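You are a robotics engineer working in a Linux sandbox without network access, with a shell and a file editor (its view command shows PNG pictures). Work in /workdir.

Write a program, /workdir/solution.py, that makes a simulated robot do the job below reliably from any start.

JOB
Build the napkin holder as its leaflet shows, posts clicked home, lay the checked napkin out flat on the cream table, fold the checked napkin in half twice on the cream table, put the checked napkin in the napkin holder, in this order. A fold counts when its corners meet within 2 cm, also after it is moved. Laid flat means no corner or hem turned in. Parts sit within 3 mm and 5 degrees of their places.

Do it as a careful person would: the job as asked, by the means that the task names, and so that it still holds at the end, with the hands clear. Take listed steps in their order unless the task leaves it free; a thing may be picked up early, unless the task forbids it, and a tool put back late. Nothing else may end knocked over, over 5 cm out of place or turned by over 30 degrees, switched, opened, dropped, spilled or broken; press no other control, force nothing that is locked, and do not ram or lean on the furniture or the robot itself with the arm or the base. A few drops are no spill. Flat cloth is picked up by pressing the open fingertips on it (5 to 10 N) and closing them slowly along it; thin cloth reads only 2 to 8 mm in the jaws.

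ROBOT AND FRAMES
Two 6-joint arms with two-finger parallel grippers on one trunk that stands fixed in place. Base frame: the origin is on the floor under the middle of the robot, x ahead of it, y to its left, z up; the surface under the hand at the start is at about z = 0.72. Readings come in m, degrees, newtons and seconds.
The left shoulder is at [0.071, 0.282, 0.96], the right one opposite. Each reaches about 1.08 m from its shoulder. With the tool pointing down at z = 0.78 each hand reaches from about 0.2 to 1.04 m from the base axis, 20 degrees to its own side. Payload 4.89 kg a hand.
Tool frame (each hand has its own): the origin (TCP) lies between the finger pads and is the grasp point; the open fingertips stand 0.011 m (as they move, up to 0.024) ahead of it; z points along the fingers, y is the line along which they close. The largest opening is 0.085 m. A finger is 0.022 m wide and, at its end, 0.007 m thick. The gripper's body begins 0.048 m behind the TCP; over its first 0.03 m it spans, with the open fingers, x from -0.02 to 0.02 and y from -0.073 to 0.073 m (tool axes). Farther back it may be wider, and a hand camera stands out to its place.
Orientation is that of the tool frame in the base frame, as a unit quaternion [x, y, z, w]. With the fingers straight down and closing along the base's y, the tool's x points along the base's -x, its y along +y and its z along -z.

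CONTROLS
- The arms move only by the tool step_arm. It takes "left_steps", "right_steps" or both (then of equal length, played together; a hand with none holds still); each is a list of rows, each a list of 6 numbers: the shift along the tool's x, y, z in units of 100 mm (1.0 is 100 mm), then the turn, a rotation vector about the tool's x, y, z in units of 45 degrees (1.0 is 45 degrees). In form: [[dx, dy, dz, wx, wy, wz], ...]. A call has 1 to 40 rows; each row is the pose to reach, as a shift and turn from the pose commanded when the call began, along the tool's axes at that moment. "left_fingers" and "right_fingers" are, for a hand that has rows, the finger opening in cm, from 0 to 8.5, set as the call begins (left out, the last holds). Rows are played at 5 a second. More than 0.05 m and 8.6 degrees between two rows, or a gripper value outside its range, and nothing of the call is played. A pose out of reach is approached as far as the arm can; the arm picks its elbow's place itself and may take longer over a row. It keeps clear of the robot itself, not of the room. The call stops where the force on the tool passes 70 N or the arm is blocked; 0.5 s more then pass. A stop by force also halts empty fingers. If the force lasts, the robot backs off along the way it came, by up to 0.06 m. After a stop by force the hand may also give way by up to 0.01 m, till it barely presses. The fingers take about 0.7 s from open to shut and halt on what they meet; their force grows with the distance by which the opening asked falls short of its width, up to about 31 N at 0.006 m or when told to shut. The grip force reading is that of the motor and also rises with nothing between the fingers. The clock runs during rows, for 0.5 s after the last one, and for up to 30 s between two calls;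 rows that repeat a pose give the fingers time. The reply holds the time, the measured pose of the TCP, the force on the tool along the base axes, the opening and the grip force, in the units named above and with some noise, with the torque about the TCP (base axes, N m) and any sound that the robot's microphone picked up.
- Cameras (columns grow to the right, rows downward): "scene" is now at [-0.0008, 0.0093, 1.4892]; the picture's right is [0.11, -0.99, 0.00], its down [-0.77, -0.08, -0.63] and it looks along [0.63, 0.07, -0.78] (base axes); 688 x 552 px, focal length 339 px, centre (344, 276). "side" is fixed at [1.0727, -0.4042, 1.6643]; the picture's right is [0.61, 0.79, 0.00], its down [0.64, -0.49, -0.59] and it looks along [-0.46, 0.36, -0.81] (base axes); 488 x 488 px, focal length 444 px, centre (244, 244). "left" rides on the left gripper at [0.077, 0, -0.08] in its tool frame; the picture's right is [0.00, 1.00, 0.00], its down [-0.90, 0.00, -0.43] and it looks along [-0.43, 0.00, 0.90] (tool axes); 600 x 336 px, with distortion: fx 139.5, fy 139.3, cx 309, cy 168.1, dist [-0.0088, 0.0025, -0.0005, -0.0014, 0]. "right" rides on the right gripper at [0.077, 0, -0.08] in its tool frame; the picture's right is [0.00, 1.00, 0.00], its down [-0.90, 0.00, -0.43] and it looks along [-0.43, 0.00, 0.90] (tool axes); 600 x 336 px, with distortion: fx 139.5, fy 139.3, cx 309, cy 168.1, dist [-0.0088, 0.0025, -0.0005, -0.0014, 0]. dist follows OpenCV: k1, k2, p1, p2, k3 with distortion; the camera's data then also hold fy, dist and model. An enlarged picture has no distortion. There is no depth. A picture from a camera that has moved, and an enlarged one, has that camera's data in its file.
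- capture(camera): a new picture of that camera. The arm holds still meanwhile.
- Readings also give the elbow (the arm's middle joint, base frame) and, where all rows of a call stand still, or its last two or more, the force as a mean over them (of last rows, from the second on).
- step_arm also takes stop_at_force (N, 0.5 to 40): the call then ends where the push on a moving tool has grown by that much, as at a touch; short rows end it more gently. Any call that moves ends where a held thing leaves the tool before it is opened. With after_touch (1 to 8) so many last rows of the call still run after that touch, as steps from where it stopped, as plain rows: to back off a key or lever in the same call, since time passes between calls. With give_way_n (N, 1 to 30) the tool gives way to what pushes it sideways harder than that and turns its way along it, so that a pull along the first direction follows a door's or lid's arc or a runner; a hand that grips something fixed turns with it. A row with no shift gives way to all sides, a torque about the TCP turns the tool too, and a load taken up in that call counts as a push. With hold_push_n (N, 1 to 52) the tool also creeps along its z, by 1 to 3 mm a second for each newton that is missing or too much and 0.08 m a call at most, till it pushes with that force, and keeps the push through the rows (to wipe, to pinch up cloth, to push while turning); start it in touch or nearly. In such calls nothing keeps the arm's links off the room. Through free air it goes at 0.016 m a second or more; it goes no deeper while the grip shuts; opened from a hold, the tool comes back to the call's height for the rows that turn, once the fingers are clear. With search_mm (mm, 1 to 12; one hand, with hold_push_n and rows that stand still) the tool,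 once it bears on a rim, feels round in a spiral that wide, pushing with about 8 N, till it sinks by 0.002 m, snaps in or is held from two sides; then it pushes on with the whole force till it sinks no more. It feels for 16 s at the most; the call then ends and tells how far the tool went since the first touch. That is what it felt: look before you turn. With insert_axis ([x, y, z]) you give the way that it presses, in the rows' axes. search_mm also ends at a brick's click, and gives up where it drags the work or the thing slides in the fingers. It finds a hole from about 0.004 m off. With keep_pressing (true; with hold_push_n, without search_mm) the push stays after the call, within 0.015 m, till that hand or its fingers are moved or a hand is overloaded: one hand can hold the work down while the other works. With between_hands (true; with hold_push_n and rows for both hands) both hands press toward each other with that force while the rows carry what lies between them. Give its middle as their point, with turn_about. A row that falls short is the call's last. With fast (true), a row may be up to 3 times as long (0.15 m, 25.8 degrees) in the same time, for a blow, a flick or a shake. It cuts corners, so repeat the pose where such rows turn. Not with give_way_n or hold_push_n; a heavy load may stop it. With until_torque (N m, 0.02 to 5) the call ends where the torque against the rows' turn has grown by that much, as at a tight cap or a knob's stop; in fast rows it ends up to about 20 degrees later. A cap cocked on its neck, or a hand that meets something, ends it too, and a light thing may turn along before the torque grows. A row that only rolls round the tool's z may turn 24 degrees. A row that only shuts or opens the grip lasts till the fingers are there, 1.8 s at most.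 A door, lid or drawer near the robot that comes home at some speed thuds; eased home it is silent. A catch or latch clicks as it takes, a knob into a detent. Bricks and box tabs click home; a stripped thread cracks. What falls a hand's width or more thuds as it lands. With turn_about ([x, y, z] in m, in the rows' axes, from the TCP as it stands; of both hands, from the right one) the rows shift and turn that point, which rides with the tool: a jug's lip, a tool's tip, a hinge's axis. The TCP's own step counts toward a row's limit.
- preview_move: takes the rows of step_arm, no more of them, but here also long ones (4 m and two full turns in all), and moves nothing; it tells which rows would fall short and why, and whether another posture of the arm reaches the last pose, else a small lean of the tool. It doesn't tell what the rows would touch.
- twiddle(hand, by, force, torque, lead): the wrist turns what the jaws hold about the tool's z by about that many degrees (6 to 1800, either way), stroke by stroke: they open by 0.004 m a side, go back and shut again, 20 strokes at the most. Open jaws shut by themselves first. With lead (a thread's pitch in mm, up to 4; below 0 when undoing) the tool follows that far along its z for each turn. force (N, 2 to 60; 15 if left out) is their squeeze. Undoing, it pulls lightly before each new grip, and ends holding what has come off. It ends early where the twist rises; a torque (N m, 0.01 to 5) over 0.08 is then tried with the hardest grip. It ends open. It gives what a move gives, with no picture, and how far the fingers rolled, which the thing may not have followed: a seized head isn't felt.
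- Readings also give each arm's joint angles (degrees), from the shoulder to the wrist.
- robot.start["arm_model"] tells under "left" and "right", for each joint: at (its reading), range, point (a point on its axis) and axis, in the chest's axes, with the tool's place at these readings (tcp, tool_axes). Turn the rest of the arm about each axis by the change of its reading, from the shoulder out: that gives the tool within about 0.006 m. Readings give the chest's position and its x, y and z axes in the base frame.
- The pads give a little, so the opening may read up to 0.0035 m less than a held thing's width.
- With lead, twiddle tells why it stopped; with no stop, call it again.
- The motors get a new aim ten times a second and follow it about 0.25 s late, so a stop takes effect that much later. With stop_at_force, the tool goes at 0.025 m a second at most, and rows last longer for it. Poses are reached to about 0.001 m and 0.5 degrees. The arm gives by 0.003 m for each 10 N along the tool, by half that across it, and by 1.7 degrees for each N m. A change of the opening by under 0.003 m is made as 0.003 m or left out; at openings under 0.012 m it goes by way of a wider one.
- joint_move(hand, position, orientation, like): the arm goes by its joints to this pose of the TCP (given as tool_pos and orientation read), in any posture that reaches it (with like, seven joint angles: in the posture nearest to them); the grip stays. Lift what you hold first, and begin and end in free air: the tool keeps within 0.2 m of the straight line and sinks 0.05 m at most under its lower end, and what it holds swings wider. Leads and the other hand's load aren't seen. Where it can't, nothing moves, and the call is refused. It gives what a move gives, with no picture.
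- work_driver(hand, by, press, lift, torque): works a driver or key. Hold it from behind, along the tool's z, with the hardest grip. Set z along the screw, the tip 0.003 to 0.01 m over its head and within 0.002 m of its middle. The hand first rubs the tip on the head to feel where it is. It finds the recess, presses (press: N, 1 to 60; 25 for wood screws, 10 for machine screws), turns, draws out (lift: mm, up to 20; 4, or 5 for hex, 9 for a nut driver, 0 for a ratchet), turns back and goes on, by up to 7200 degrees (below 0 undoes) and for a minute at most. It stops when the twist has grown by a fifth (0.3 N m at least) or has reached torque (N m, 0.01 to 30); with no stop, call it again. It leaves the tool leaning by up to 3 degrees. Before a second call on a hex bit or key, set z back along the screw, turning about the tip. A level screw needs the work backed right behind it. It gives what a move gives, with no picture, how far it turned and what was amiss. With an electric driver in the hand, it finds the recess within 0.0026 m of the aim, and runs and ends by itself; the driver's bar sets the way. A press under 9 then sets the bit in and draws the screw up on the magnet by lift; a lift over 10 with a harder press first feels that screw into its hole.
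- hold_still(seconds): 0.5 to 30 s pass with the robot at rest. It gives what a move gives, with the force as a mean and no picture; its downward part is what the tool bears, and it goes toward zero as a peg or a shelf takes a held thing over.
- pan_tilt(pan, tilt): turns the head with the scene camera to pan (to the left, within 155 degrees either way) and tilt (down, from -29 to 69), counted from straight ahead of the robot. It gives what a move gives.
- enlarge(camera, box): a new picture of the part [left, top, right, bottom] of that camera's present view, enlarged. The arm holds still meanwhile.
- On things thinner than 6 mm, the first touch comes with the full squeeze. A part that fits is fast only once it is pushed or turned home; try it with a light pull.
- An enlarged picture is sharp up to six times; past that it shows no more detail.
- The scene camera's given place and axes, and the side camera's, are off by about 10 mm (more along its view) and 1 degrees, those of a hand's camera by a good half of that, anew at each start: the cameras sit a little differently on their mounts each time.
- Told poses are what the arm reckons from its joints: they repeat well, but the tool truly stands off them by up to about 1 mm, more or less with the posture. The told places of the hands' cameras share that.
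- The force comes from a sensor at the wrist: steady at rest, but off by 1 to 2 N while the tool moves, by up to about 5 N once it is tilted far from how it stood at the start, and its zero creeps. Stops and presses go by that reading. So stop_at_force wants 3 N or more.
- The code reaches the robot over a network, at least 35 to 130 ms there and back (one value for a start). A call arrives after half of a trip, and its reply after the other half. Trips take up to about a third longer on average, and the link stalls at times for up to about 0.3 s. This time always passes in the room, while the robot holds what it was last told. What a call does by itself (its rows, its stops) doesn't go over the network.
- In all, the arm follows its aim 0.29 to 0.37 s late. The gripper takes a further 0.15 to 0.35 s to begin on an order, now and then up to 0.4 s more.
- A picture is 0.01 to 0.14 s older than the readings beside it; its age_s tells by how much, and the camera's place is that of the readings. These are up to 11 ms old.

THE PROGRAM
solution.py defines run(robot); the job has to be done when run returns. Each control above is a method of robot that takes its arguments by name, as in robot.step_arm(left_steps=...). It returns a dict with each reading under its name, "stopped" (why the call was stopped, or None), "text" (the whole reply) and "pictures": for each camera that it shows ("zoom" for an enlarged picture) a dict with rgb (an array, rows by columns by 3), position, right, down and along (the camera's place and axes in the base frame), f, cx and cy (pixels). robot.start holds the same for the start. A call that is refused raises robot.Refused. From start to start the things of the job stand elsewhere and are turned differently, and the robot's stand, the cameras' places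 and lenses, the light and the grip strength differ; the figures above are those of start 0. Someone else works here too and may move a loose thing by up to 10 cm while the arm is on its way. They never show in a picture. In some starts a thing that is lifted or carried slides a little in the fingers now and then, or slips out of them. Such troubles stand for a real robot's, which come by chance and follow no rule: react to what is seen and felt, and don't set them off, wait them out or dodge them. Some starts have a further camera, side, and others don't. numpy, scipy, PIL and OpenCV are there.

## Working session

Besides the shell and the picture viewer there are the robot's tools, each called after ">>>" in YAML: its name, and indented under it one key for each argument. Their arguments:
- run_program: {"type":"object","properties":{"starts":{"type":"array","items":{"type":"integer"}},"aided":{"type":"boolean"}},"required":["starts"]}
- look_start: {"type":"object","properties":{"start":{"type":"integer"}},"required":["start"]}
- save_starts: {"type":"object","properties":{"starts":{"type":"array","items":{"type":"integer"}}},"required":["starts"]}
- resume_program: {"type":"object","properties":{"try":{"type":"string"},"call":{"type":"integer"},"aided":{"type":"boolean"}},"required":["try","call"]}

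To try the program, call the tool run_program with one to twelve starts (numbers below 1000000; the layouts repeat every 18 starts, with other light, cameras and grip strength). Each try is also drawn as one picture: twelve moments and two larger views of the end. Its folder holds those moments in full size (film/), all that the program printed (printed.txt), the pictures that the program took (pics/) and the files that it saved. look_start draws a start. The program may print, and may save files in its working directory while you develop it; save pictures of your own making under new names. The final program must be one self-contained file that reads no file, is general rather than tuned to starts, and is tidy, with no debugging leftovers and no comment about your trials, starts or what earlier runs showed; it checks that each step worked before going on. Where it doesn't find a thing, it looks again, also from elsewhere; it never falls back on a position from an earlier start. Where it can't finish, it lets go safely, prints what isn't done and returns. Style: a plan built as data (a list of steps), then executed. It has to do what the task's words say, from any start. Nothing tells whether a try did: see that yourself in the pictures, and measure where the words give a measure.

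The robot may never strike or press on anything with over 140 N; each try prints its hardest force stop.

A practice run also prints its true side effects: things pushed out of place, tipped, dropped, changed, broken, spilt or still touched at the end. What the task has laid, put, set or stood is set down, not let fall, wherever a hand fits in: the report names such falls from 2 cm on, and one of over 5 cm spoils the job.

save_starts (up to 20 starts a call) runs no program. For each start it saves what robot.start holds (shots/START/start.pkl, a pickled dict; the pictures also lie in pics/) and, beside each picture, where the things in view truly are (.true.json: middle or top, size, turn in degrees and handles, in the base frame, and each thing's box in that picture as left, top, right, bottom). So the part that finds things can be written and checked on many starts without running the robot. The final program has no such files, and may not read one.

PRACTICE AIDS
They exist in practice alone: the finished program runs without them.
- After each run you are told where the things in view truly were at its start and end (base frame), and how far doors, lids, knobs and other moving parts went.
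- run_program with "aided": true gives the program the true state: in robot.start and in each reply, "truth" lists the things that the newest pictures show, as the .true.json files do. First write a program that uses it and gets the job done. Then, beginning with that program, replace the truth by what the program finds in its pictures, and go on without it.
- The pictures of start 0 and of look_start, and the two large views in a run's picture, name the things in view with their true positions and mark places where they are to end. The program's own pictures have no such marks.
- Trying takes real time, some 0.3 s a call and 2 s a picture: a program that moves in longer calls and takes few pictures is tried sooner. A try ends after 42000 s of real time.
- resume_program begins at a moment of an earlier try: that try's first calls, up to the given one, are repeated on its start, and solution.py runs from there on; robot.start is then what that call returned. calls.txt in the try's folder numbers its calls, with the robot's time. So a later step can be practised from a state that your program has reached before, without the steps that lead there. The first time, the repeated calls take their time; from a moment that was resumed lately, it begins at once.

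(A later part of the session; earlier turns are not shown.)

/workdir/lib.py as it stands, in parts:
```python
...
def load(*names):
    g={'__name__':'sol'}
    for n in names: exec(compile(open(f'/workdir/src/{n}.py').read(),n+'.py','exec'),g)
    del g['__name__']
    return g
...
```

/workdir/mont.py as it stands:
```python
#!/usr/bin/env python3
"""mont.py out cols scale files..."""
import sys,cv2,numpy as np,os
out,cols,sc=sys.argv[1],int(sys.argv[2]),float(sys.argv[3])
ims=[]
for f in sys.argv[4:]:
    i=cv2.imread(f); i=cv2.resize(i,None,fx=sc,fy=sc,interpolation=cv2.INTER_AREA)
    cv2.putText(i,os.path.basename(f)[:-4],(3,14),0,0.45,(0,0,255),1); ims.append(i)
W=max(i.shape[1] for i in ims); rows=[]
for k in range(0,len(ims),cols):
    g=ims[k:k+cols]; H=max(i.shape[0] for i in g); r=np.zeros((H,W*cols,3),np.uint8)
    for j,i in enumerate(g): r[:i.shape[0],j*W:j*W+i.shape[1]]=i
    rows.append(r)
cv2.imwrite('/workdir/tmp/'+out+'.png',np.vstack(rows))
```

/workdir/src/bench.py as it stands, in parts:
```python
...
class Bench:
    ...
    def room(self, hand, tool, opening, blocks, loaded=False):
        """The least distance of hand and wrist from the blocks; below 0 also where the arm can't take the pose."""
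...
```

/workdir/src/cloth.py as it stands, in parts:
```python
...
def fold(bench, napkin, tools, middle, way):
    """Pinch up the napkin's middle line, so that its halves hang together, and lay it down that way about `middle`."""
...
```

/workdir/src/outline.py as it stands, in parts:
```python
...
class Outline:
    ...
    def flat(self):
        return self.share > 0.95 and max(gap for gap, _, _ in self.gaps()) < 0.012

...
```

View /workdir/tmp/out.png

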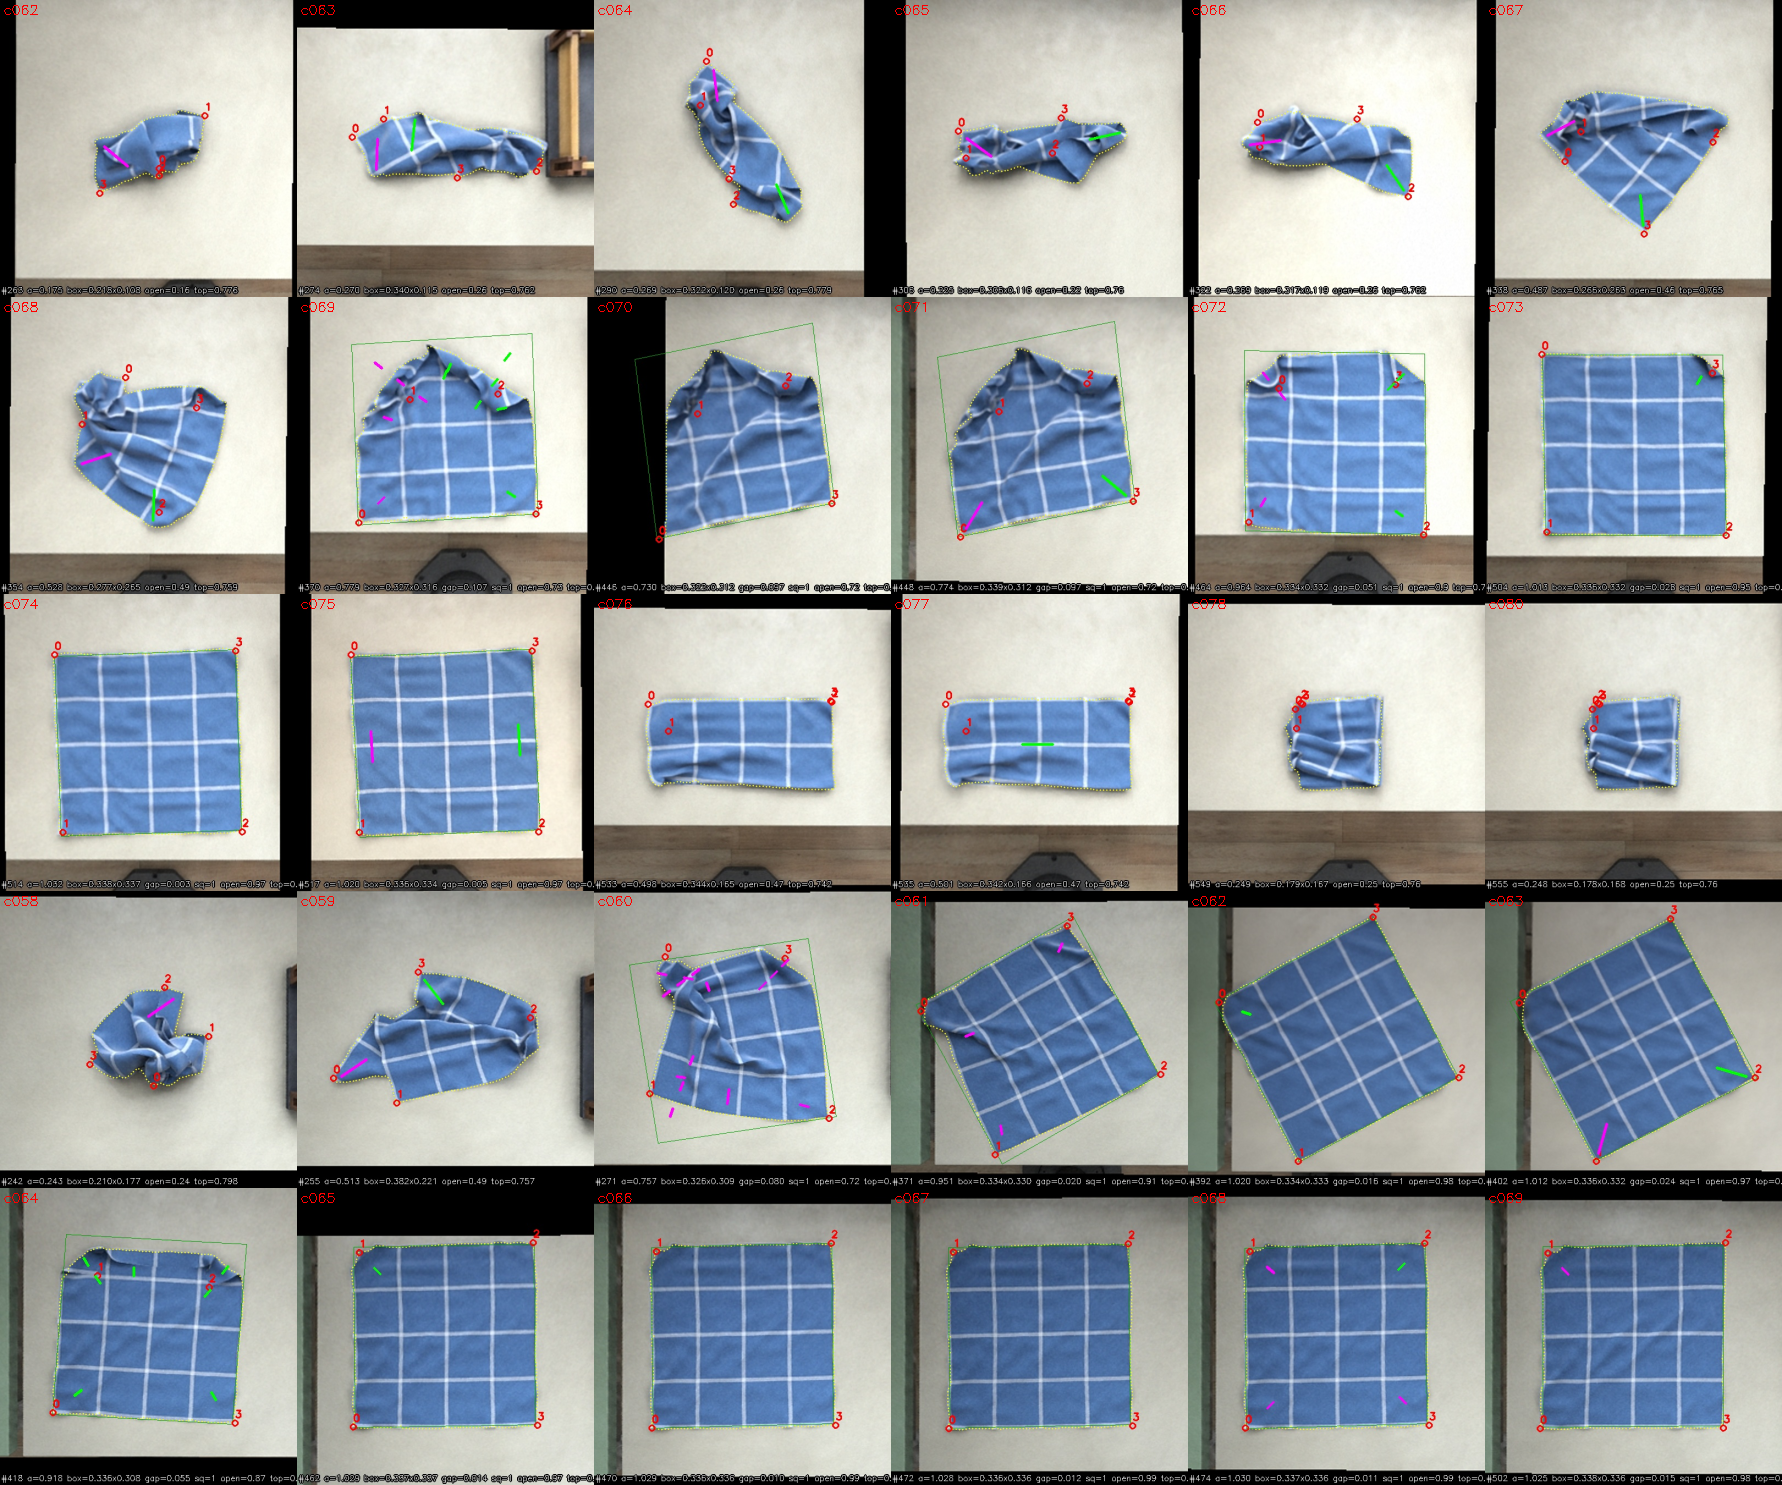

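```bash
cd /workdir && ls -d runs/02[2-4]* runs/013*; ls runs/024*/ runs/022*/ | head -80; cat src/e10.py src/e11.py src/e12.py src/e13.py| head -130
```

```text
runs/013_start4
runs/022_start4
runs/023_start4
runs/024_start4
runs/022_start4/:
calls.txt
film
film.png
log.txt
pics
printed.txt
s004_pinchedl.png
s005_pinchedr.png
s010_hang.png
s012_lowl.png
s013_lowr.png
s016_downl.png
s017_downr.png
s023_openl.png
s024_openr.png
s026_top.png
solution.py

runs/024_start4/:
calls.txt
film
film.png
log.txt
pics
printed.txt
s004_apinl.png
s005_apinr.png
s010_ahang.png
s012_amid.png
s015_adownl.png
s016_adownr.png
s018_aopenl.png
s019_aopenr.png
s021_atop.png
solution.py
def run(robot):
    rig = Rig(robot)
    X, Y = vec(1, 0, 0), vec(0, 1, 0)
    a, b = vec(0.631, 0.243, TABLE), vec(0.626, -0.078, TABLE)
    e = unit(a - b); n = np.cross(e, UP)
    yaw = {'left': heading(e) - 180, 'right': heading(e)}
    sgn = {'left': 1, 'right': -1}
    o = 0.06
    F = {'left': tip_pose(a - e * 0.03, facing(yaw['left']), o), 'right': tip_pose(b + e * 0.03, facing(yaw['right']), o)}
    rig.move('left', pose(vec(0.63, 0.25, 0.95), facing(-90)))
    pinch(rig, F, o)
    tips(rig, 'pin')
    half = norm(rig.place('left') - rig.place('right')) / 2
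    mid = at_height((a + b) / 2, TABLE)
    def ax(t): return {h: turn(e, t) @ facing(yaw[h]) for h in HANDS}
    run2(rig, [pair_at(mid + UP * 0.2, e, half, ax(0))], speed=0.15)
    side(rig, mid + UP * 0.1, 0.2, 'hang')
    run2(rig, [pair_at(mid + n * x + UP * z, e, half, ax(t)) for x, z, t in ((-0.06, 0.16, 0), (-0.04, 0.125, 0), (0.06, 0.03, 20), (0.09, 0.012, 35))], speed=0.1)
    side(rig, mid, 0.2, 'low')
    tips(rig, 'low')
    rig.stay(HANDS, 4, fingers=0.02)
    shift2(rig, n * 0.035 + UP * 0.02, n * 0.05 + UP * 0.06, speed=0.1)
    side(rig, mid, 0.2, 'off')
    top(rig, mid, 'top')
def run(robot):
    rig = Rig(robot)
    X, Y = vec(1, 0, 0), vec(0, 1, 0)
    rig.follow({'left': [shifted(rig.tool('left'), UP * 0.05), pose(vec(0.66, 0.15, 0.95), facing(0))], 'right': [shifted(rig.tool('right'), vec(-0.08, 0, 0.05)), pose(vec(0.55, -0.25, 0.95), facing(0))]})
    rig.move('right', Eye(rig, 'right').aim(vec(0.66, 0.085, 0.78), 0.33, facing(45, 50)) if 0 else pose(vec(0.5, -0.16, 0.87), facing(55, 55)))
    mid = vec(0.662, 0.087, TABLE)
    o = 0.06
    pinch(rig, {'left': tip_pose(mid, facing(0), o)}, o)
    tips(rig, 'pin', ['left'], 0.09)
    snap(rig, 'right', mid, 0.1, 'pinR')
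    rig.move('left', tip_pose(mid + UP * 0.2, facing(0), 0), speed=0.15)
    snap(rig, 'right', mid + UP * 0.12, 0.13, 'hangR'); tell(rig, 'hang')
    rig.move('left', *[tip_pose(mid + Y * x + UP * z, facing(0, 0, -t), 0) for x, z, t in ((-0.06, 0.16, 0), (-0.04, 0.125, 0), (0.06, 0.03, 20), (0.09, 0.012, 35))], speed=0.1)
    snap(rig, 'right', mid, 0.1, 'lowR'); tell(rig, 'low')
    rig.stay('left', 4, fingers=0.025)
    shift2(rig, Y * 0.035 + UP * 0.02, Y * 0.05 + UP * 0.06, speed=0.1, hands=['left'])
    snap(rig, 'right', mid, 0.1, 'offR')
    top(rig, mid, 'top', rad=0.14, z=1.0)
def run(robot):
    rig = Rig(robot)
    X, Y = vec(1, 0, 0), vec(0, 1, 0)
    rig.move('right', pose(vec(0.55, -0.25, 0.95), facing(0)), pose(vec(0.5, -0.16, 0.87), facing(55, 55)))
    mid = vec(0.664, 0.168, TABLE + 0.012)
    o = 0.06
    ax = facing(-90)
    pinch(rig, {'left': tip_pose(mid, ax, o)}, o)
    tips(rig, 'pin', ['left'], 0.09)
    snap(rig, 'right', mid - Y * 0.05, 0.08, 'pinR'); tell(rig, 'pin')
    rig.move('left', tip_pose(mid + UP * 0.17, ax, 0), speed=0.15)
    snap(rig, 'right', mid + UP * 0.12 - Y * 0.04, 0.12, 'hangR'); tell(rig, 'hang')
    rig.move('left', *[tip_pose(mid + Y * x + UP * z, ax, 0) for x, z in ((-0.05, 0.1), (-0.01, 0.03), (0, 0))], speed=0.1)
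    rig.stay('left', 5, hold_push_n=6)
    snap(rig, 'right', mid - Y * 0.05, 0.08, 'lowR'); tell(rig, 'low')
    rig.stay('left', 10, fingers=0.07, hold_push_n=6)
    shift2(rig, UP * 0.06, speed=0.1, hands=['left'])
    snap(rig, 'right', mid - Y * 0.05, 0.08, 'offR')
    top(rig, mid - Y * 0.05, 'top', rad=0.14, z=1.0)
def press_at(rig, hand, F, opening, push=6, come=None):
    come = vec(0, 0, 0) if come is None else come
    rig.move(hand, shifted(F, UP * 0.06 + come), shifted(F, UP * 0.025 + come), fingers=opening)
    rig.move(hand, shifted(F, UP * 0.003), speed=0.05)
    rig.stay(hand, 5, hold_push_n=push)
def close_up(rig, hand, p, tag):
    rig.nudge(hand, UP * 0.1, fingers=0.085)
    snap(rig, hand, at_height(p, TABLE), 0.06, tag); tell(rig, tag)
def run(robot):
    rig = Rig(robot)
    rig.move('left', pose(vec(0.55, 0.3, 0.95), facing(0)))
    c2, c3, c0 = vec(0.465, -0.073, TABLE), vec(0.49, 0.237, TABLE), vec(0.793, 0.235, TABLE)
    # c2: press on the tip, pull outward
    out = unit((-1, -1, 0)); o = 0.05
    F = tip_pose(c2 - out * (0.018 + o / 2), facing(-45), o)
    rig.move('right', shifted(F, UP * 0.1)); snap(rig, 'right', c2, 0.06, 'c2pre')
    press_at(rig, 'right', F, o)
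    snap(rig, 'right', c2, 0.06, 'c2on')
    rig.move('right', shifted(rig.tool('right'), out * 0.015), speed=0.015 / 2, fingers=0.08, hold_push_n=6)
    close_up(rig, 'right', c2, 'c2post')
    rig.move('right', pose(vec(0.45, -0.3, 1.0), facing(0)))
    # c3: press on the crest and drag inward
    out = unit((-1, 1, 0)); o = 0.03
    F = tip_pose(c3 - out * (0.012 + o / 2), facing(45), o)
    rig.move('left', shifted(F, UP * 0.1)); snap(rig, 'left', c3, 0.06, 'c3pre')
    press_at(rig, 'left', shifted(F, -out * 0.012), o, come=out * 0.02)
    snap(rig, 'left', c3, 0.06, 'c3on')
    rig.move('left', shifted(rig.tool('left'), -out * 0.025), speed=0.025 / 2, hold_push_n=6)
    note('drag', rig.force('left'))
    close_up(rig, 'left', c3 - out * 0.02, 'c3post')
    # c0: ridge, pull
    out = vec(0, 1, 0); o = 0.05
    c0 = corners(rig)[0] if truth(rig, 'checked napkin') else c0
    F = tip_pose(at_height(c0, TABLE) - out * (0.008 + o / 2) - vec(0.012, 0, 0), facing(0), o)
    rig.move('left', shifted(F, UP * 0.1)); snap(rig, 'left', c0, 0.06, 'c0pre')
    press_at(rig, 'left', F, o)
    snap(rig, 'left', c0, 0.06, 'c0on')
    rig.move('left', shifted(rig.tool('left'), out * 0.015), speed=0.015 / 2, fingers=0.08, hold_push_n=6)
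    close_up(rig, 'left', c0, 'c0post')
    top(rig, vec(0.6, 0.07, TABLE), 'top', z=1.15)
```

```bash
cd /workdir && ./mont.py out 4 0.7 runs/024*/s0*.png runs/022*/s026_top.png runs/022*/s010_hang.png; grep ">>" runs/024*/log.txt | cut -c1-220; tail -42 runs/024*/solution.py; grep ">>" runs/022*/log.txt | cut -c1-220 | tail -4
```

```text
   >> pinch [0.0022, 0.0022]
   >> span 0.21420242762396507 [-1.3 -3.5 -0.3] [-0.9 -1.6 -2.6]
   >> ahang [[0.483, 0.189, 1.101], [0.494, -0.044, 1.096], [0.425, -0.055, 0.784], [0.425, 0.217, 0.807]] open 0.11 top 1.116 sides [0.233 0.32  0.273 0.301]
   >> amid [[0.677, 0.186, 0.873], [0.686, -0.041, 0.863], [0.464, -0.063, 0.734], [0.485, 0.231, 0.721]] open 0.57 top 0.898 sides [0.227 0.258 0.295 0.249]
   >> atop [[0.793, 0.235, 0.721], [0.789, -0.083, 0.721], [0.469, -0.067, 0.736], [0.493, 0.235, 0.721]] open 0.94 top 0.737 sides [0.318 0.321 0.303 0.3  ]
    shift2(rig, UP * 0.33)
    run2(rig, [pair_at(at_height(W - X * 0.22, TABLE + 0.34), Y, half, axes)])
    half = taut(rig, 0.04) / 2 - 0.002
    side(rig, at_height(W - X * 0.22, TABLE + 0.2), 0.22, 'hang')
    run2(rig, [pair_at(at_height(W + X * x, TABLE + z), Y, half, axes) for x, z in ((-0.22, 0.32), (-0.17, 0.29), (0.10, 0.03), (0.15, 0.02))], speed=0.15)
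    return X, Y

def p1_round(rig, a, b, body, W, tag, opening=0.055, margin=0.015, sync=1.0, back=0.014, lean=70):
    a, b = at_height(a, TABLE), at_height(b, TABLE)
    if a[1] + 0.3 * a[0] < b[1] + 0.3 * b[0]: a, b = b, a
    e = unit(a - b); n = np.cross(e, UP); s = -np.sign(n @ (body - a)); n = n * s
    out = {'left': e, 'right': -e}
    F = {h: tip_pose(c - out[h] * (margin + opening / 2) - n * back, facing(heading(e) - 90), opening) for h, c in zip(HANDS, (a, b))}
    rig.follow({h: [shifted(F[h], UP * 0.09), shifted(F[h], UP * 0.007)] for h in HANDS}, fingers=opening)
    rig.stay(HANDS, 5, hold_push_n=6)
    d = opening / 2 * sync
    rig.follow({h: [shifted(rig.tool(h), -out[h] * d)] for h in HANDS}, speed=d / 4, fingers=0, hold_push_n=6)
    note('pinch', [rig.opening(h) for h in HANDS])
    tips(rig, tag + 'pin')
    half = norm(rig.place('left') - rig.place('right')) / 2
    X, Y = vec(s, 0, 0), vec(0, 1, 0)
    mid = (rig.place('left') + rig.place('right')) / 2
    ax = lambda t, yaw=0: {h: facing(yaw, t) for h in HANDS}
    out = {'left': Y, 'right': -Y}
    run2(rig, [pair_at(at_height(mid - n * 0.03, TABLE + 0.12), e, half, ax(25, heading(e) - 90)), pair_at(at_height(mid - n * 0.1, TABLE + 0.36), e, half, ax(45, heading(e) - 90))])
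    run2(rig, [pair_at(at_height(W - X * 0.12, TABLE + 0.36), Y, half, ax(lean))])
    half = taut(rig, 0.04) / 2 - 0.003
    side(rig, at_height(W - X * 0.12, TABLE + 0.2), 0.22, tag + 'hang')
    run2(rig, [pair_at(at_height(W + X * x, TABLE + z), Y, half, ax(t)) for x, z, t in ((-0.12, 0.33, lean), (-0.08, 0.29, lean), (0.07, 0.14, 50))], speed=0.15)
    side(rig, at_height(W, TABLE + 0.05), 0.22, tag + 'mid')
    run2(rig, [pair_at(at_height(W + X * x, TABLE + z), Y, half, ax(t)) for x, z, t in ((0.17, 0.04, 15), (0.19, 0.004, 0))], speed=0.15)
    rig.stay(HANDS, 5, hold_push_n=6)
    tips(rig, tag + 'down')
    rig.follow({h: [shifted(rig.tool(h), out[h] * 0.035)] for h in HANDS}, speed=0.035 / 2, fingers=0.06, hold_push_n=6)
    tips(rig, tag + 'open')
    top(rig, W + X * 0.04, tag + 'top')

def run(robot):
    rig = Rig(robot)
    W = vec(0.585, 0.075, TABLE)
    C = np.array([[0.775, -0.028, TABLE], [0.463, -0.114, TABLE], [0.395, 0.2, TABLE], [0.70, 0.265, TABLE]])
    p1_round(rig, C[0], C[1], W, W, 'a')
   >> 0.048 [-0.5 -2.3  1.1] [-1.7  1.4  7.1]
   >> 0.06 [ 0.5 -0.4  0.3] [-0.9  1.2  5.2]
   >> 0.07 [-0.8 -0.8  0.1] [-1.1  0.6  6.8]
   >> top [[0.721, 0.187, 0.732], [0.76, -0.069, 0.721], [0.441, -0.045, 0.737], [0.486, 0.231, 0.731]] open 0.85 top 0.746 sides [0.259 0.32  0.28  0.239]
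```

View /workdir/tmp/out.png

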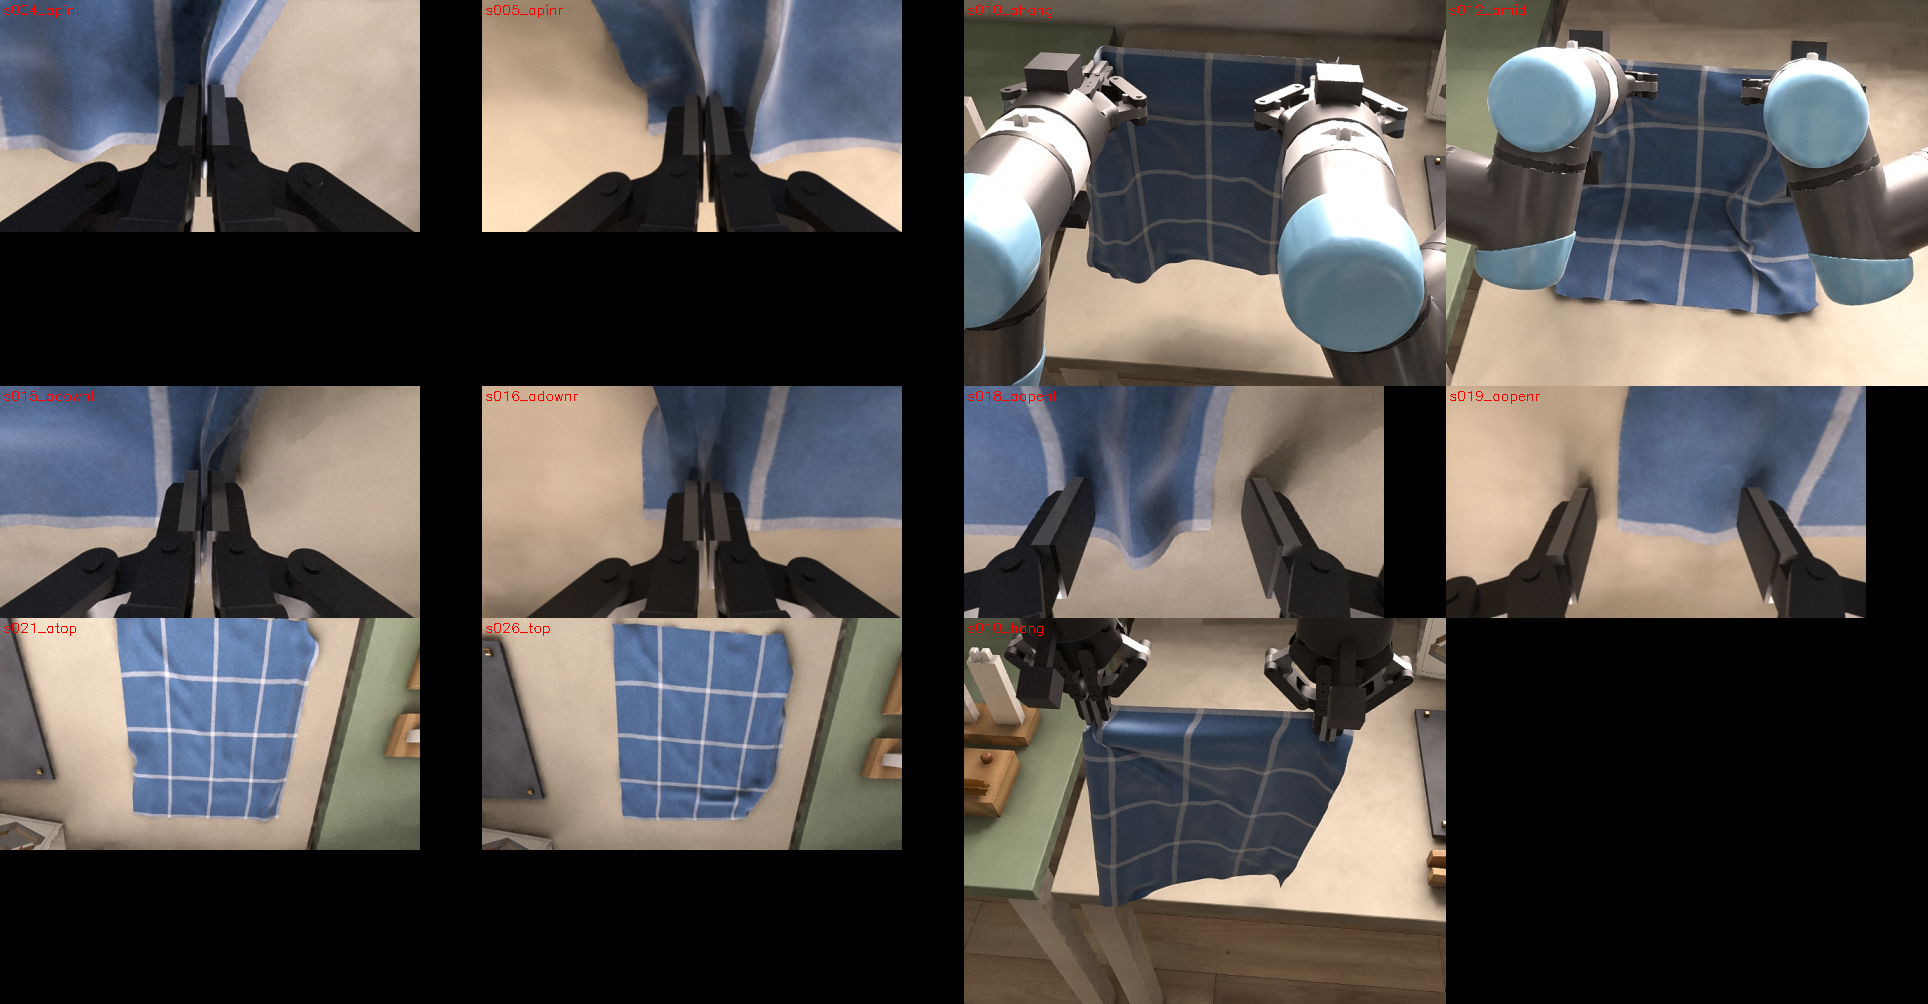

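```bash
cd /workdir && grep -n "def facing" -A6 runs/024*/solution.py; grep -n "def side" -A8 runs/024*/solution.py; grep -n "def pair_at" -A5 runs/024*/solution.py; grep -n "def tip_pose" -A5 runs/024*/solution.py; ./mont.py out 3 1.0 runs/024*/film/*0[3-8]*
```

```text
75:def facing(yaw, tilt=0.0, lean=0.0):
76-    """Tool axes: fingers down and the camera's back towards `yaw`; `tilt` swings the fingertips
77-    forward about the closing line, `lean` swings them to the left."""
78-    return turn(UP, yaw) @ turn((1, 0, 0), lean) @ turn((0, 1, 0), -tilt) @ DOWN
79-
80-
81-def swing_and_yaw(axes):
534:def side(rig, p, rad, tag):
535-    snap(rig, 'scene', p, rad, tag); tell(rig, tag)
536-def pair_at(mid, e, half, axes):
537-    return {h: tip_pose(mid + e * half * s, axes[h], 0) for h, s in (('left', 1), ('right', -1))}
538-def run2(rig, stops, **k):
539-    return rig.follow({h: [s[h] for s in stops] for h in HANDS}, **k)
540-def flat_round(rig, a, b, body, W, inset=0.045, opening=0.06, back=0.014):
541-    "a, b: corners; returns with the cloth laid and still held just above the table"
542-    a, b = at_height(a, TABLE), at_height(b, TABLE)
536:def pair_at(mid, e, half, axes):
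537-    return {h: tip_pose(mid + e * half * s, axes[h], 0) for h, s in (('left', 1), ('right', -1))}
538-def run2(rig, stops, **k):
539-    return rig.follow({h: [s[h] for s in stops] for h in HANDS}, **k)
540-def flat_round(rig, a, b, body, W, inset=0.045, opening=0.06, back=0.014):
541-    "a, b: corners; returns with the cloth laid and still held just above the table"
507:def tip_pose(point, axes, opening):
508-    "tool pose whose lowest fingertip edge is at the point's height, fingertip middle above the point"
509-    return pose(point + UP * 0.011 * abs(axes[2, 0]) - axes[:, 2] * tip_reach(opening), axes)
510-def pinch(rig, frames, opening=0.06, push=6):
511-    rig.follow({h: [shifted(F, UP * 0.09), shifted(F, UP * 0.007)] for h, F in frames.items()}, fingers=opening)
512-    rig.stay(list(frames), 5, hold_push_n=push)
```

View /workdir/tmp/out.png

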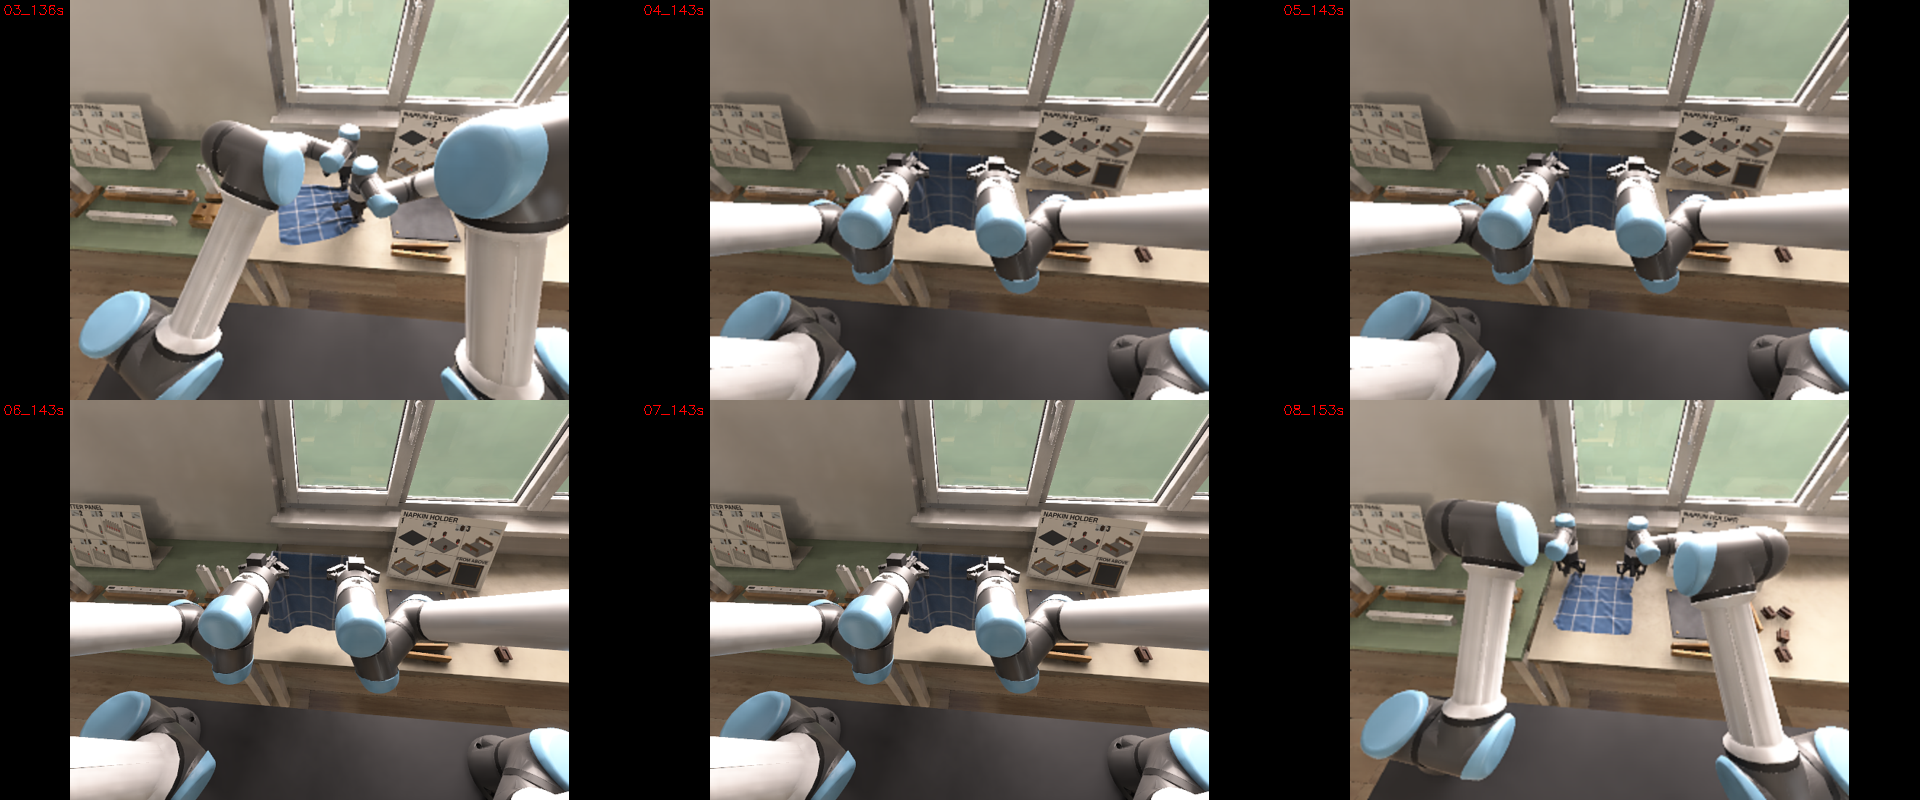

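```bash
cd /workdir && python3 -c "
import cv2,numpy as np
a=cv2.imread('shots/0/pics/000_side.png') if __import__('os').path.exists('shots/0/pics/000_side.png') else cv2.imread('start0/pics/000_side.png')
b=cv2.imread('start0/pics/000_scene.png')[100:260,150:330]
cv2.imwrite('tmp/out.png',np.hstack([cv2.resize(a,None,fx=1.6,fy=1.6),cv2.resize(b,(880,781))]))"; cat runs/024*/calls.txt | tail -22 | cut -c1-200; grep -E "step_arm" runs/024*/log.txt | cut -c1-260 | sed -n 1,8p
```

```text
86 126.1 s enlarge
87 129.2 s step_arm
88 130.9 s step_arm
89 135.6 s step_arm
90 135.7 s enlarge
91 135.8 s enlarge
92 138.5 s step_arm
93 141.6 s step_arm
94 143.2 s step_arm
95 143.3 s capture
96 143.4 s enlarge
97 146.3 s step_arm
98 146.4 s enlarge
99 148.5 s step_arm
100 150.2 s step_arm
101 150.3 s enlarge
102 150.4 s enlarge
103 153.1 s step_arm
104 153.2 s enlarge
105 153.3 s enlarge
106 156.6 s step_arm
107 156.7 s enlarge
#1 t=129.2 real=3 step_arm {'left_steps': 12, 'left_fingers': 5.5, 'right_steps': 12, 'right_fingers': 5.5} | l [0.7302, -0.0248, 0.7467] F[0.0, -0.1, 0.2] o=0.0554 g=0.0 | r [0.5012, -0.0896, 0.7468] F[-0.5, -0.8, 0.2] o=0.0551 g=0.0 
#2 t=130.9 real=7 step_arm {'hold_push_n': 6, 'left_steps': 5, 'right_steps': 5} | l [0.7305, -0.025, 0.741] F[-1.3, 0.8, 7.5] o=0.0562 g=1.4 | r [0.501, -0.0893, 0.7412] F[-1.9, -1.5, 7.2] o=0.0554 g=1.6 
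#3 t=135.6 real=29 step_arm {'hold_push_n': 6, 'left_steps': 20, 'left_fingers': 0.0, 'right_steps': 20, 'right_fingers': 0.0} | l [0.7046, -0.0322, 0.7456] F[1.4, 0.2, 5.1] o=0.0022 g=41.6 | r [0.5276, -0.0817, 0.7456] F[-2.8, 0.1, 5.8] o=0.0022 g=42.3 
#6 t=138.5 real=42 step_arm {'left_steps': 10, 'right_steps': 10} | l [0.6745, 0.082, 1.1008] F[-0.3, 0.2, -0.4] o=0.0022 g=41.4 | r [0.4951, 0.0298, 1.1029] F[-0.7, -3.4, -0.8] o=0.0022 g=42.0 
#7 t=141.6 real=57 step_arm {'left_steps': 11, 'right_steps': 11} | l [0.4424, 0.1679, 1.0982] F[-0.5, -2.1, -0.1] o=0.0022 g=42.1 | r [0.4433, -0.0172, 1.0987] F[-0.2, -2.3, -2.5] o=0.0022 g=42.0 
#8 t=143.2 real=64 step_arm {'stop_at_force': 3, 'left_steps': 1, 'right_steps': 1} | l [0.4423, 0.1825, 1.0977] F[-1.3, -3.5, -0.3] o=0.0022 g=41.5 | r [0.4425, -0.0317, 1.0987] F[-0.9, -1.6, -2.6] o=0.0022 g=42.0 stopped in row 1 (right hand): the force on t
#11 t=146.3 real=80 step_arm {'left_steps': 11, 'right_steps': 11} | l [0.6372, 0.1785, 0.8841] F[-1.2, -1.7, -0.4] o=0.0022 g=41.7 | r [0.6374, -0.0305, 0.8838] F[-1.2, -1.5, -0.7] o=0.0022 g=41.7 
#13 t=148.5 real=90 step_arm {'left_steps': 7, 'right_steps': 7} | l [0.775, 0.1787, 0.7486] F[0.3, -0.6, -0.4] o=0.0022 g=41.5 | r [0.7752, -0.0291, 0.7492] F[-0.7, -0.1, 0.8] o=0.0022 g=42.6 
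```

View /workdir/tmp/out.png

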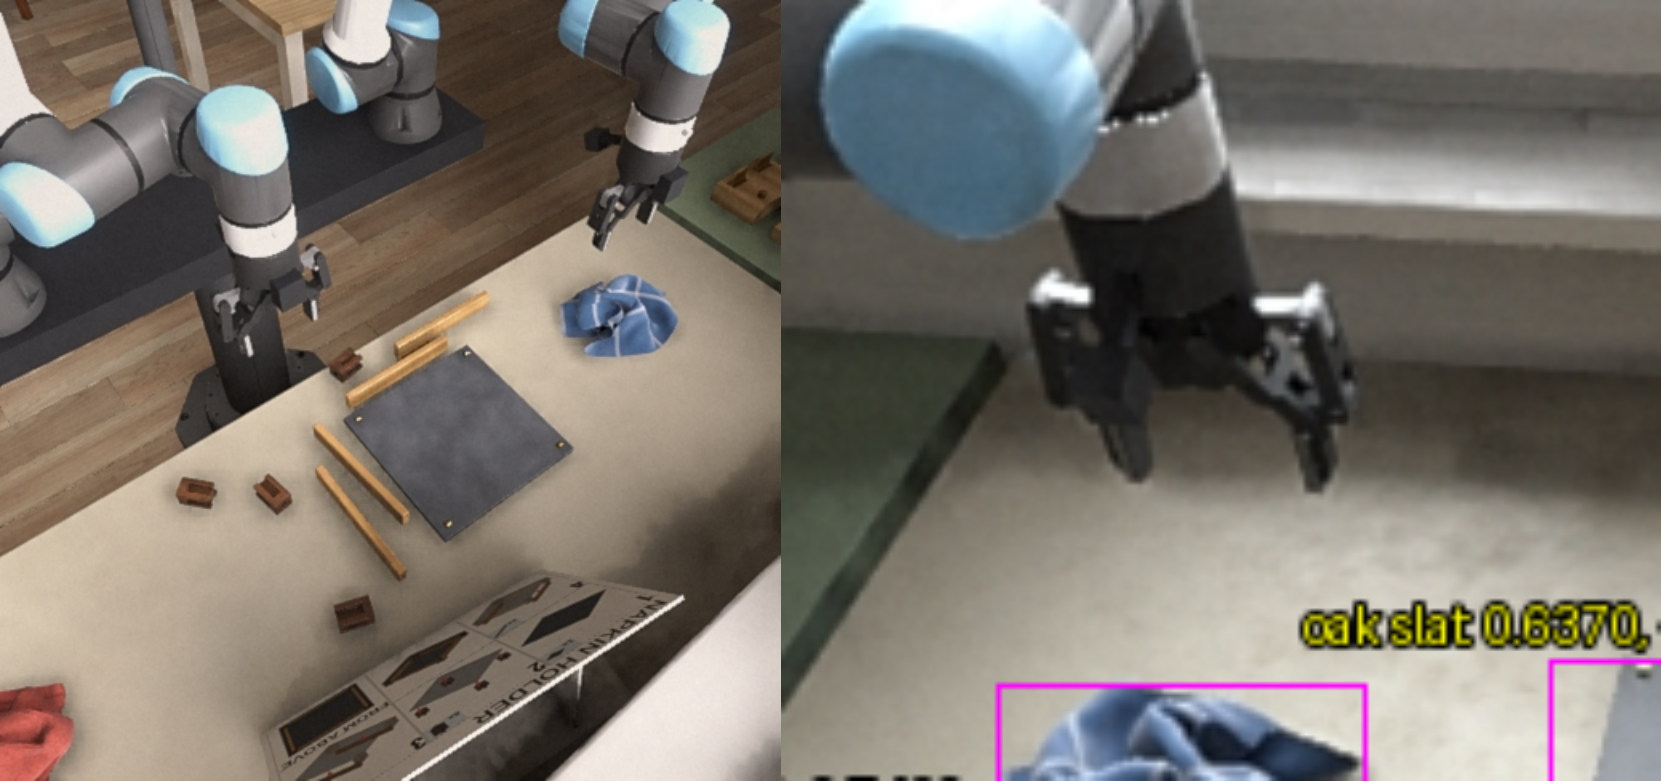

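```bash
cd /workdir && python3 -c "
import json,numpy as np,cv2
c=json.load(open('start0/pics/000_side.json')); print({k:c[k] for k in c if k in('position','f','cx','cy')})
P,R,D,A=[np.array(c[k]) for k in('position','right','down','along')]
for name,(u,v),tcp in(('Lbox',(668,185),(.6601,.336,.9814)),('Lcam',(598,138),(.6601,.336,.9814)),('Rbox',(289,292),(.5375,-.1566,.9994))):
    d=A+R*(u/1.6-c['cx'])/c['f']+D*(v/1.6-c['cy'])/c['f']; t=(tcp[1]-P[1])/d[1]; print(name,(P+t*d-tcp).round(3))
a=cv2.imread('start0/pics/000_side.png')
cv2.imwrite('tmp/out.png',np.hstack([cv2.resize(a[50:170,340:460],None,fx=6,fy=6,interpolation=cv2.INTER_CUBIC),cv2.resize(a[115:235,110:230],None,fx=6,fy=6,interpolation=cv2.INTER_CUBIC)]))
"
```

```text
{'position': [1.0727, -0.4042, 1.6643], 'f': 444.1, 'cx': 244.0, 'cy': 244.0}
Lbox [ 0.036 -0.     0.096]
Lcam [-0.085 -0.     0.099]
Rbox [0.028 0.    0.086]
```

View /workdir/tmp/out.png

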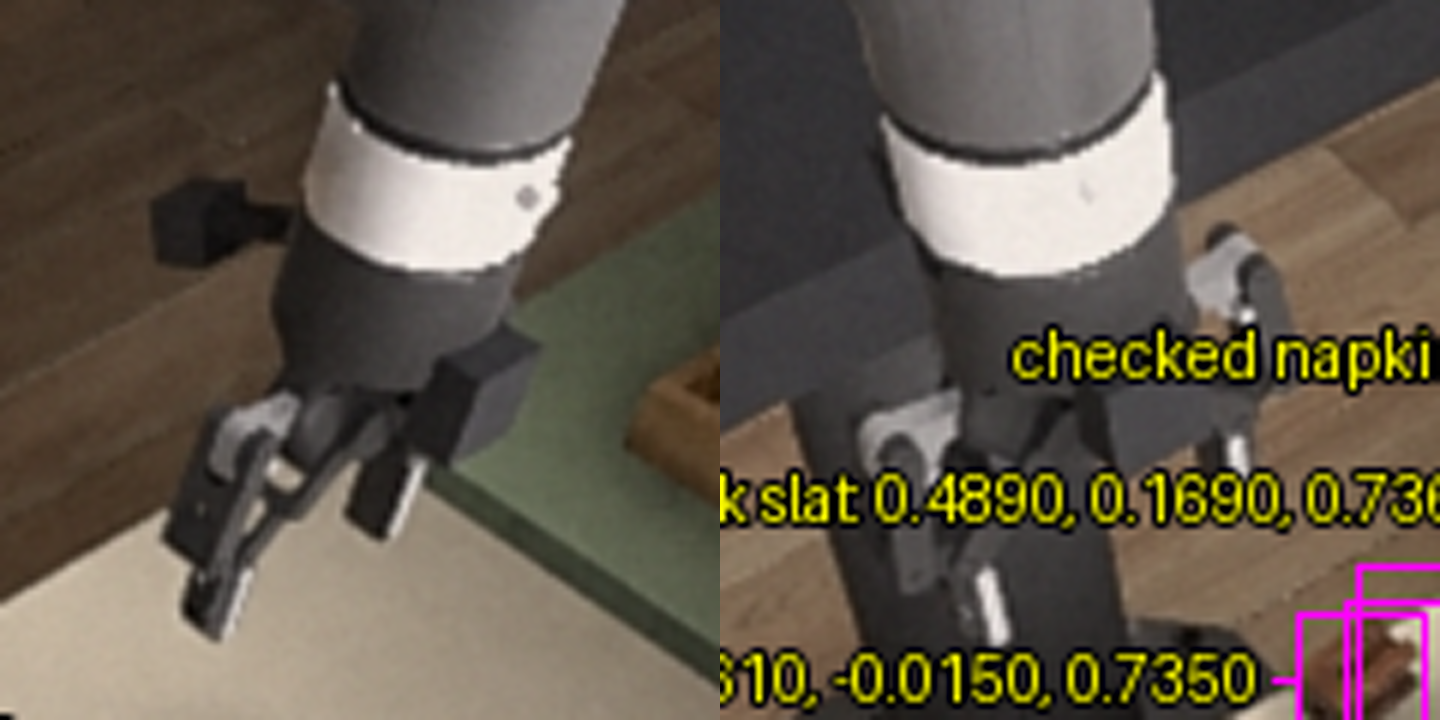

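```bash
cd /workdir
cat ds.py; python3 - <<'E'
import json,glob
for n in range(18):
    f=glob.glob(f'shots/{n}/pics/*scene*.true.json')[0]; T=json.load(open(f))
    T=T if isinstance(T,list) else T.get('things',T)
    if n==0: print([t['name'] for t in T]); 
    print(n,[(t['name'][:8],t.get('middle') or t.get('top'),t.get('size'),t.get('turn')) for t in T if 'leaf' in t['name'] or 'red' in t['name']])
E
grep -h ">> room" runs/032*/log.txt
```

```text
"""dev: dataset of traced napkins"""
from lib import *
import numpy as np,cv2,glob,pickle,os
g=load('core','eye','fit','find','outline')
def dataset(pattern):
    out=[]
    for f in sorted(glob.glob(pattern)):
        s=pickle.load(open(f.replace('_cloth.pkl','_state.pk'),'rb'))
        if s['middle'] is None or s['truth'] is None: continue
        v,_=reload_view(g,f)
        H=np.linalg.inv(s['holder']) if s['holder'] is not None else None
        n,whole=g['trace'](v,s['middle'],lambda p:(g['inside'](s['table'],p)>-0.02)&(np.abs(g['apply'](H,p)[...,:2]).max(-1)>0.132))
        if n is None or not whole: continue
        out.append((f.split('/')[-2][1:]+':'+os.path.basename(f)[1:4],n,v,np.array(s['truth']['own_corners']),s))
    return out
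def ortho(n,v,half=0.21,k=1.5):
    im=np.nan_to_num(n.plan.draw(v,v.rgb.astype(np.float32))); c=n.plan.cells(n.middle).astype(int); h=int(half/n.plan.cell)
    im=cv2.resize(np.ascontiguousarray(im[c[0]-h:c[0]+h,c[1]-h:c[1]+h][::-1,::-1]),None,fx=k,fy=k,interpolation=cv2.INTER_CUBIC).clip(0,255).astype(np.uint8)
    px=lambda p:tuple(((c+h-1-n.plan.cells(p))[::-1]*k+k/2).astype(int).tolist())
    return im,px
['oak slat', 'oak slat', 'oak slat', 'oak slat', 'grooved post', 'grooved post', 'grooved post', 'grooved post', 'checked napkin', 'cream table', 'napkin holder', 'napkin holder']
0 []
1 [('napkin h', None, [0.42, 0.193, 0.265], None)]
2 []
3 []
4 []
5 []
6 []
7 [('napkin h', None, [0.42, 0.193, 0.265], None)]
8 [('napkin h', None, [0.42, 0.193, 0.265], None)]
9 [('napkin h', None, [0.42, 0.193, 0.265], None)]
10 []
11 []
12 [('napkin h', None, [0.42, 0.193, 0.265], None)]
13 []
14 []
15 []
16 [('napkin h', None, [0.42, 0.193, 0.265], None)]
17 [('napkin h', None, [0.42, 0.193, 0.265], None)]
   >> room [0.6008 0.0558 0.72  ] run 0.45 shift -1.1102230246251565e-16 back 0.7425326573935929 -0.5442126546367375 holder [ 0.5908 -0.3542  0.732 ]
   >> room [0.5606 0.0454 0.72  ] run 0.45 shift 0.2599999999999999 back 0.5843807794540742 -0.15459069585243904 holder [ 0.4406 -0.1046  0.732 ]
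   >> room [0.6106 0.1039 0.72  ] run 0.45 shift 0.45 back 0.638785527047413 -1.97 holder [0.4906 0.1439 0.732 ]
   >> room [0.7699 0.0147 0.72  ] run 0.45 shift 0.08999999999999991 back 0.9931699230083826 -0.5852812174336647 holder [ 0.8399 -0.3053  0.732 ]
   >> room [ 0.5805 -0.0248  0.72  ] run 0.45 shift -0.02000000000000013 back 0.7654485844687245 -0.4347644322799197 holder [ 0.5905 -0.4548  0.732 ]
```

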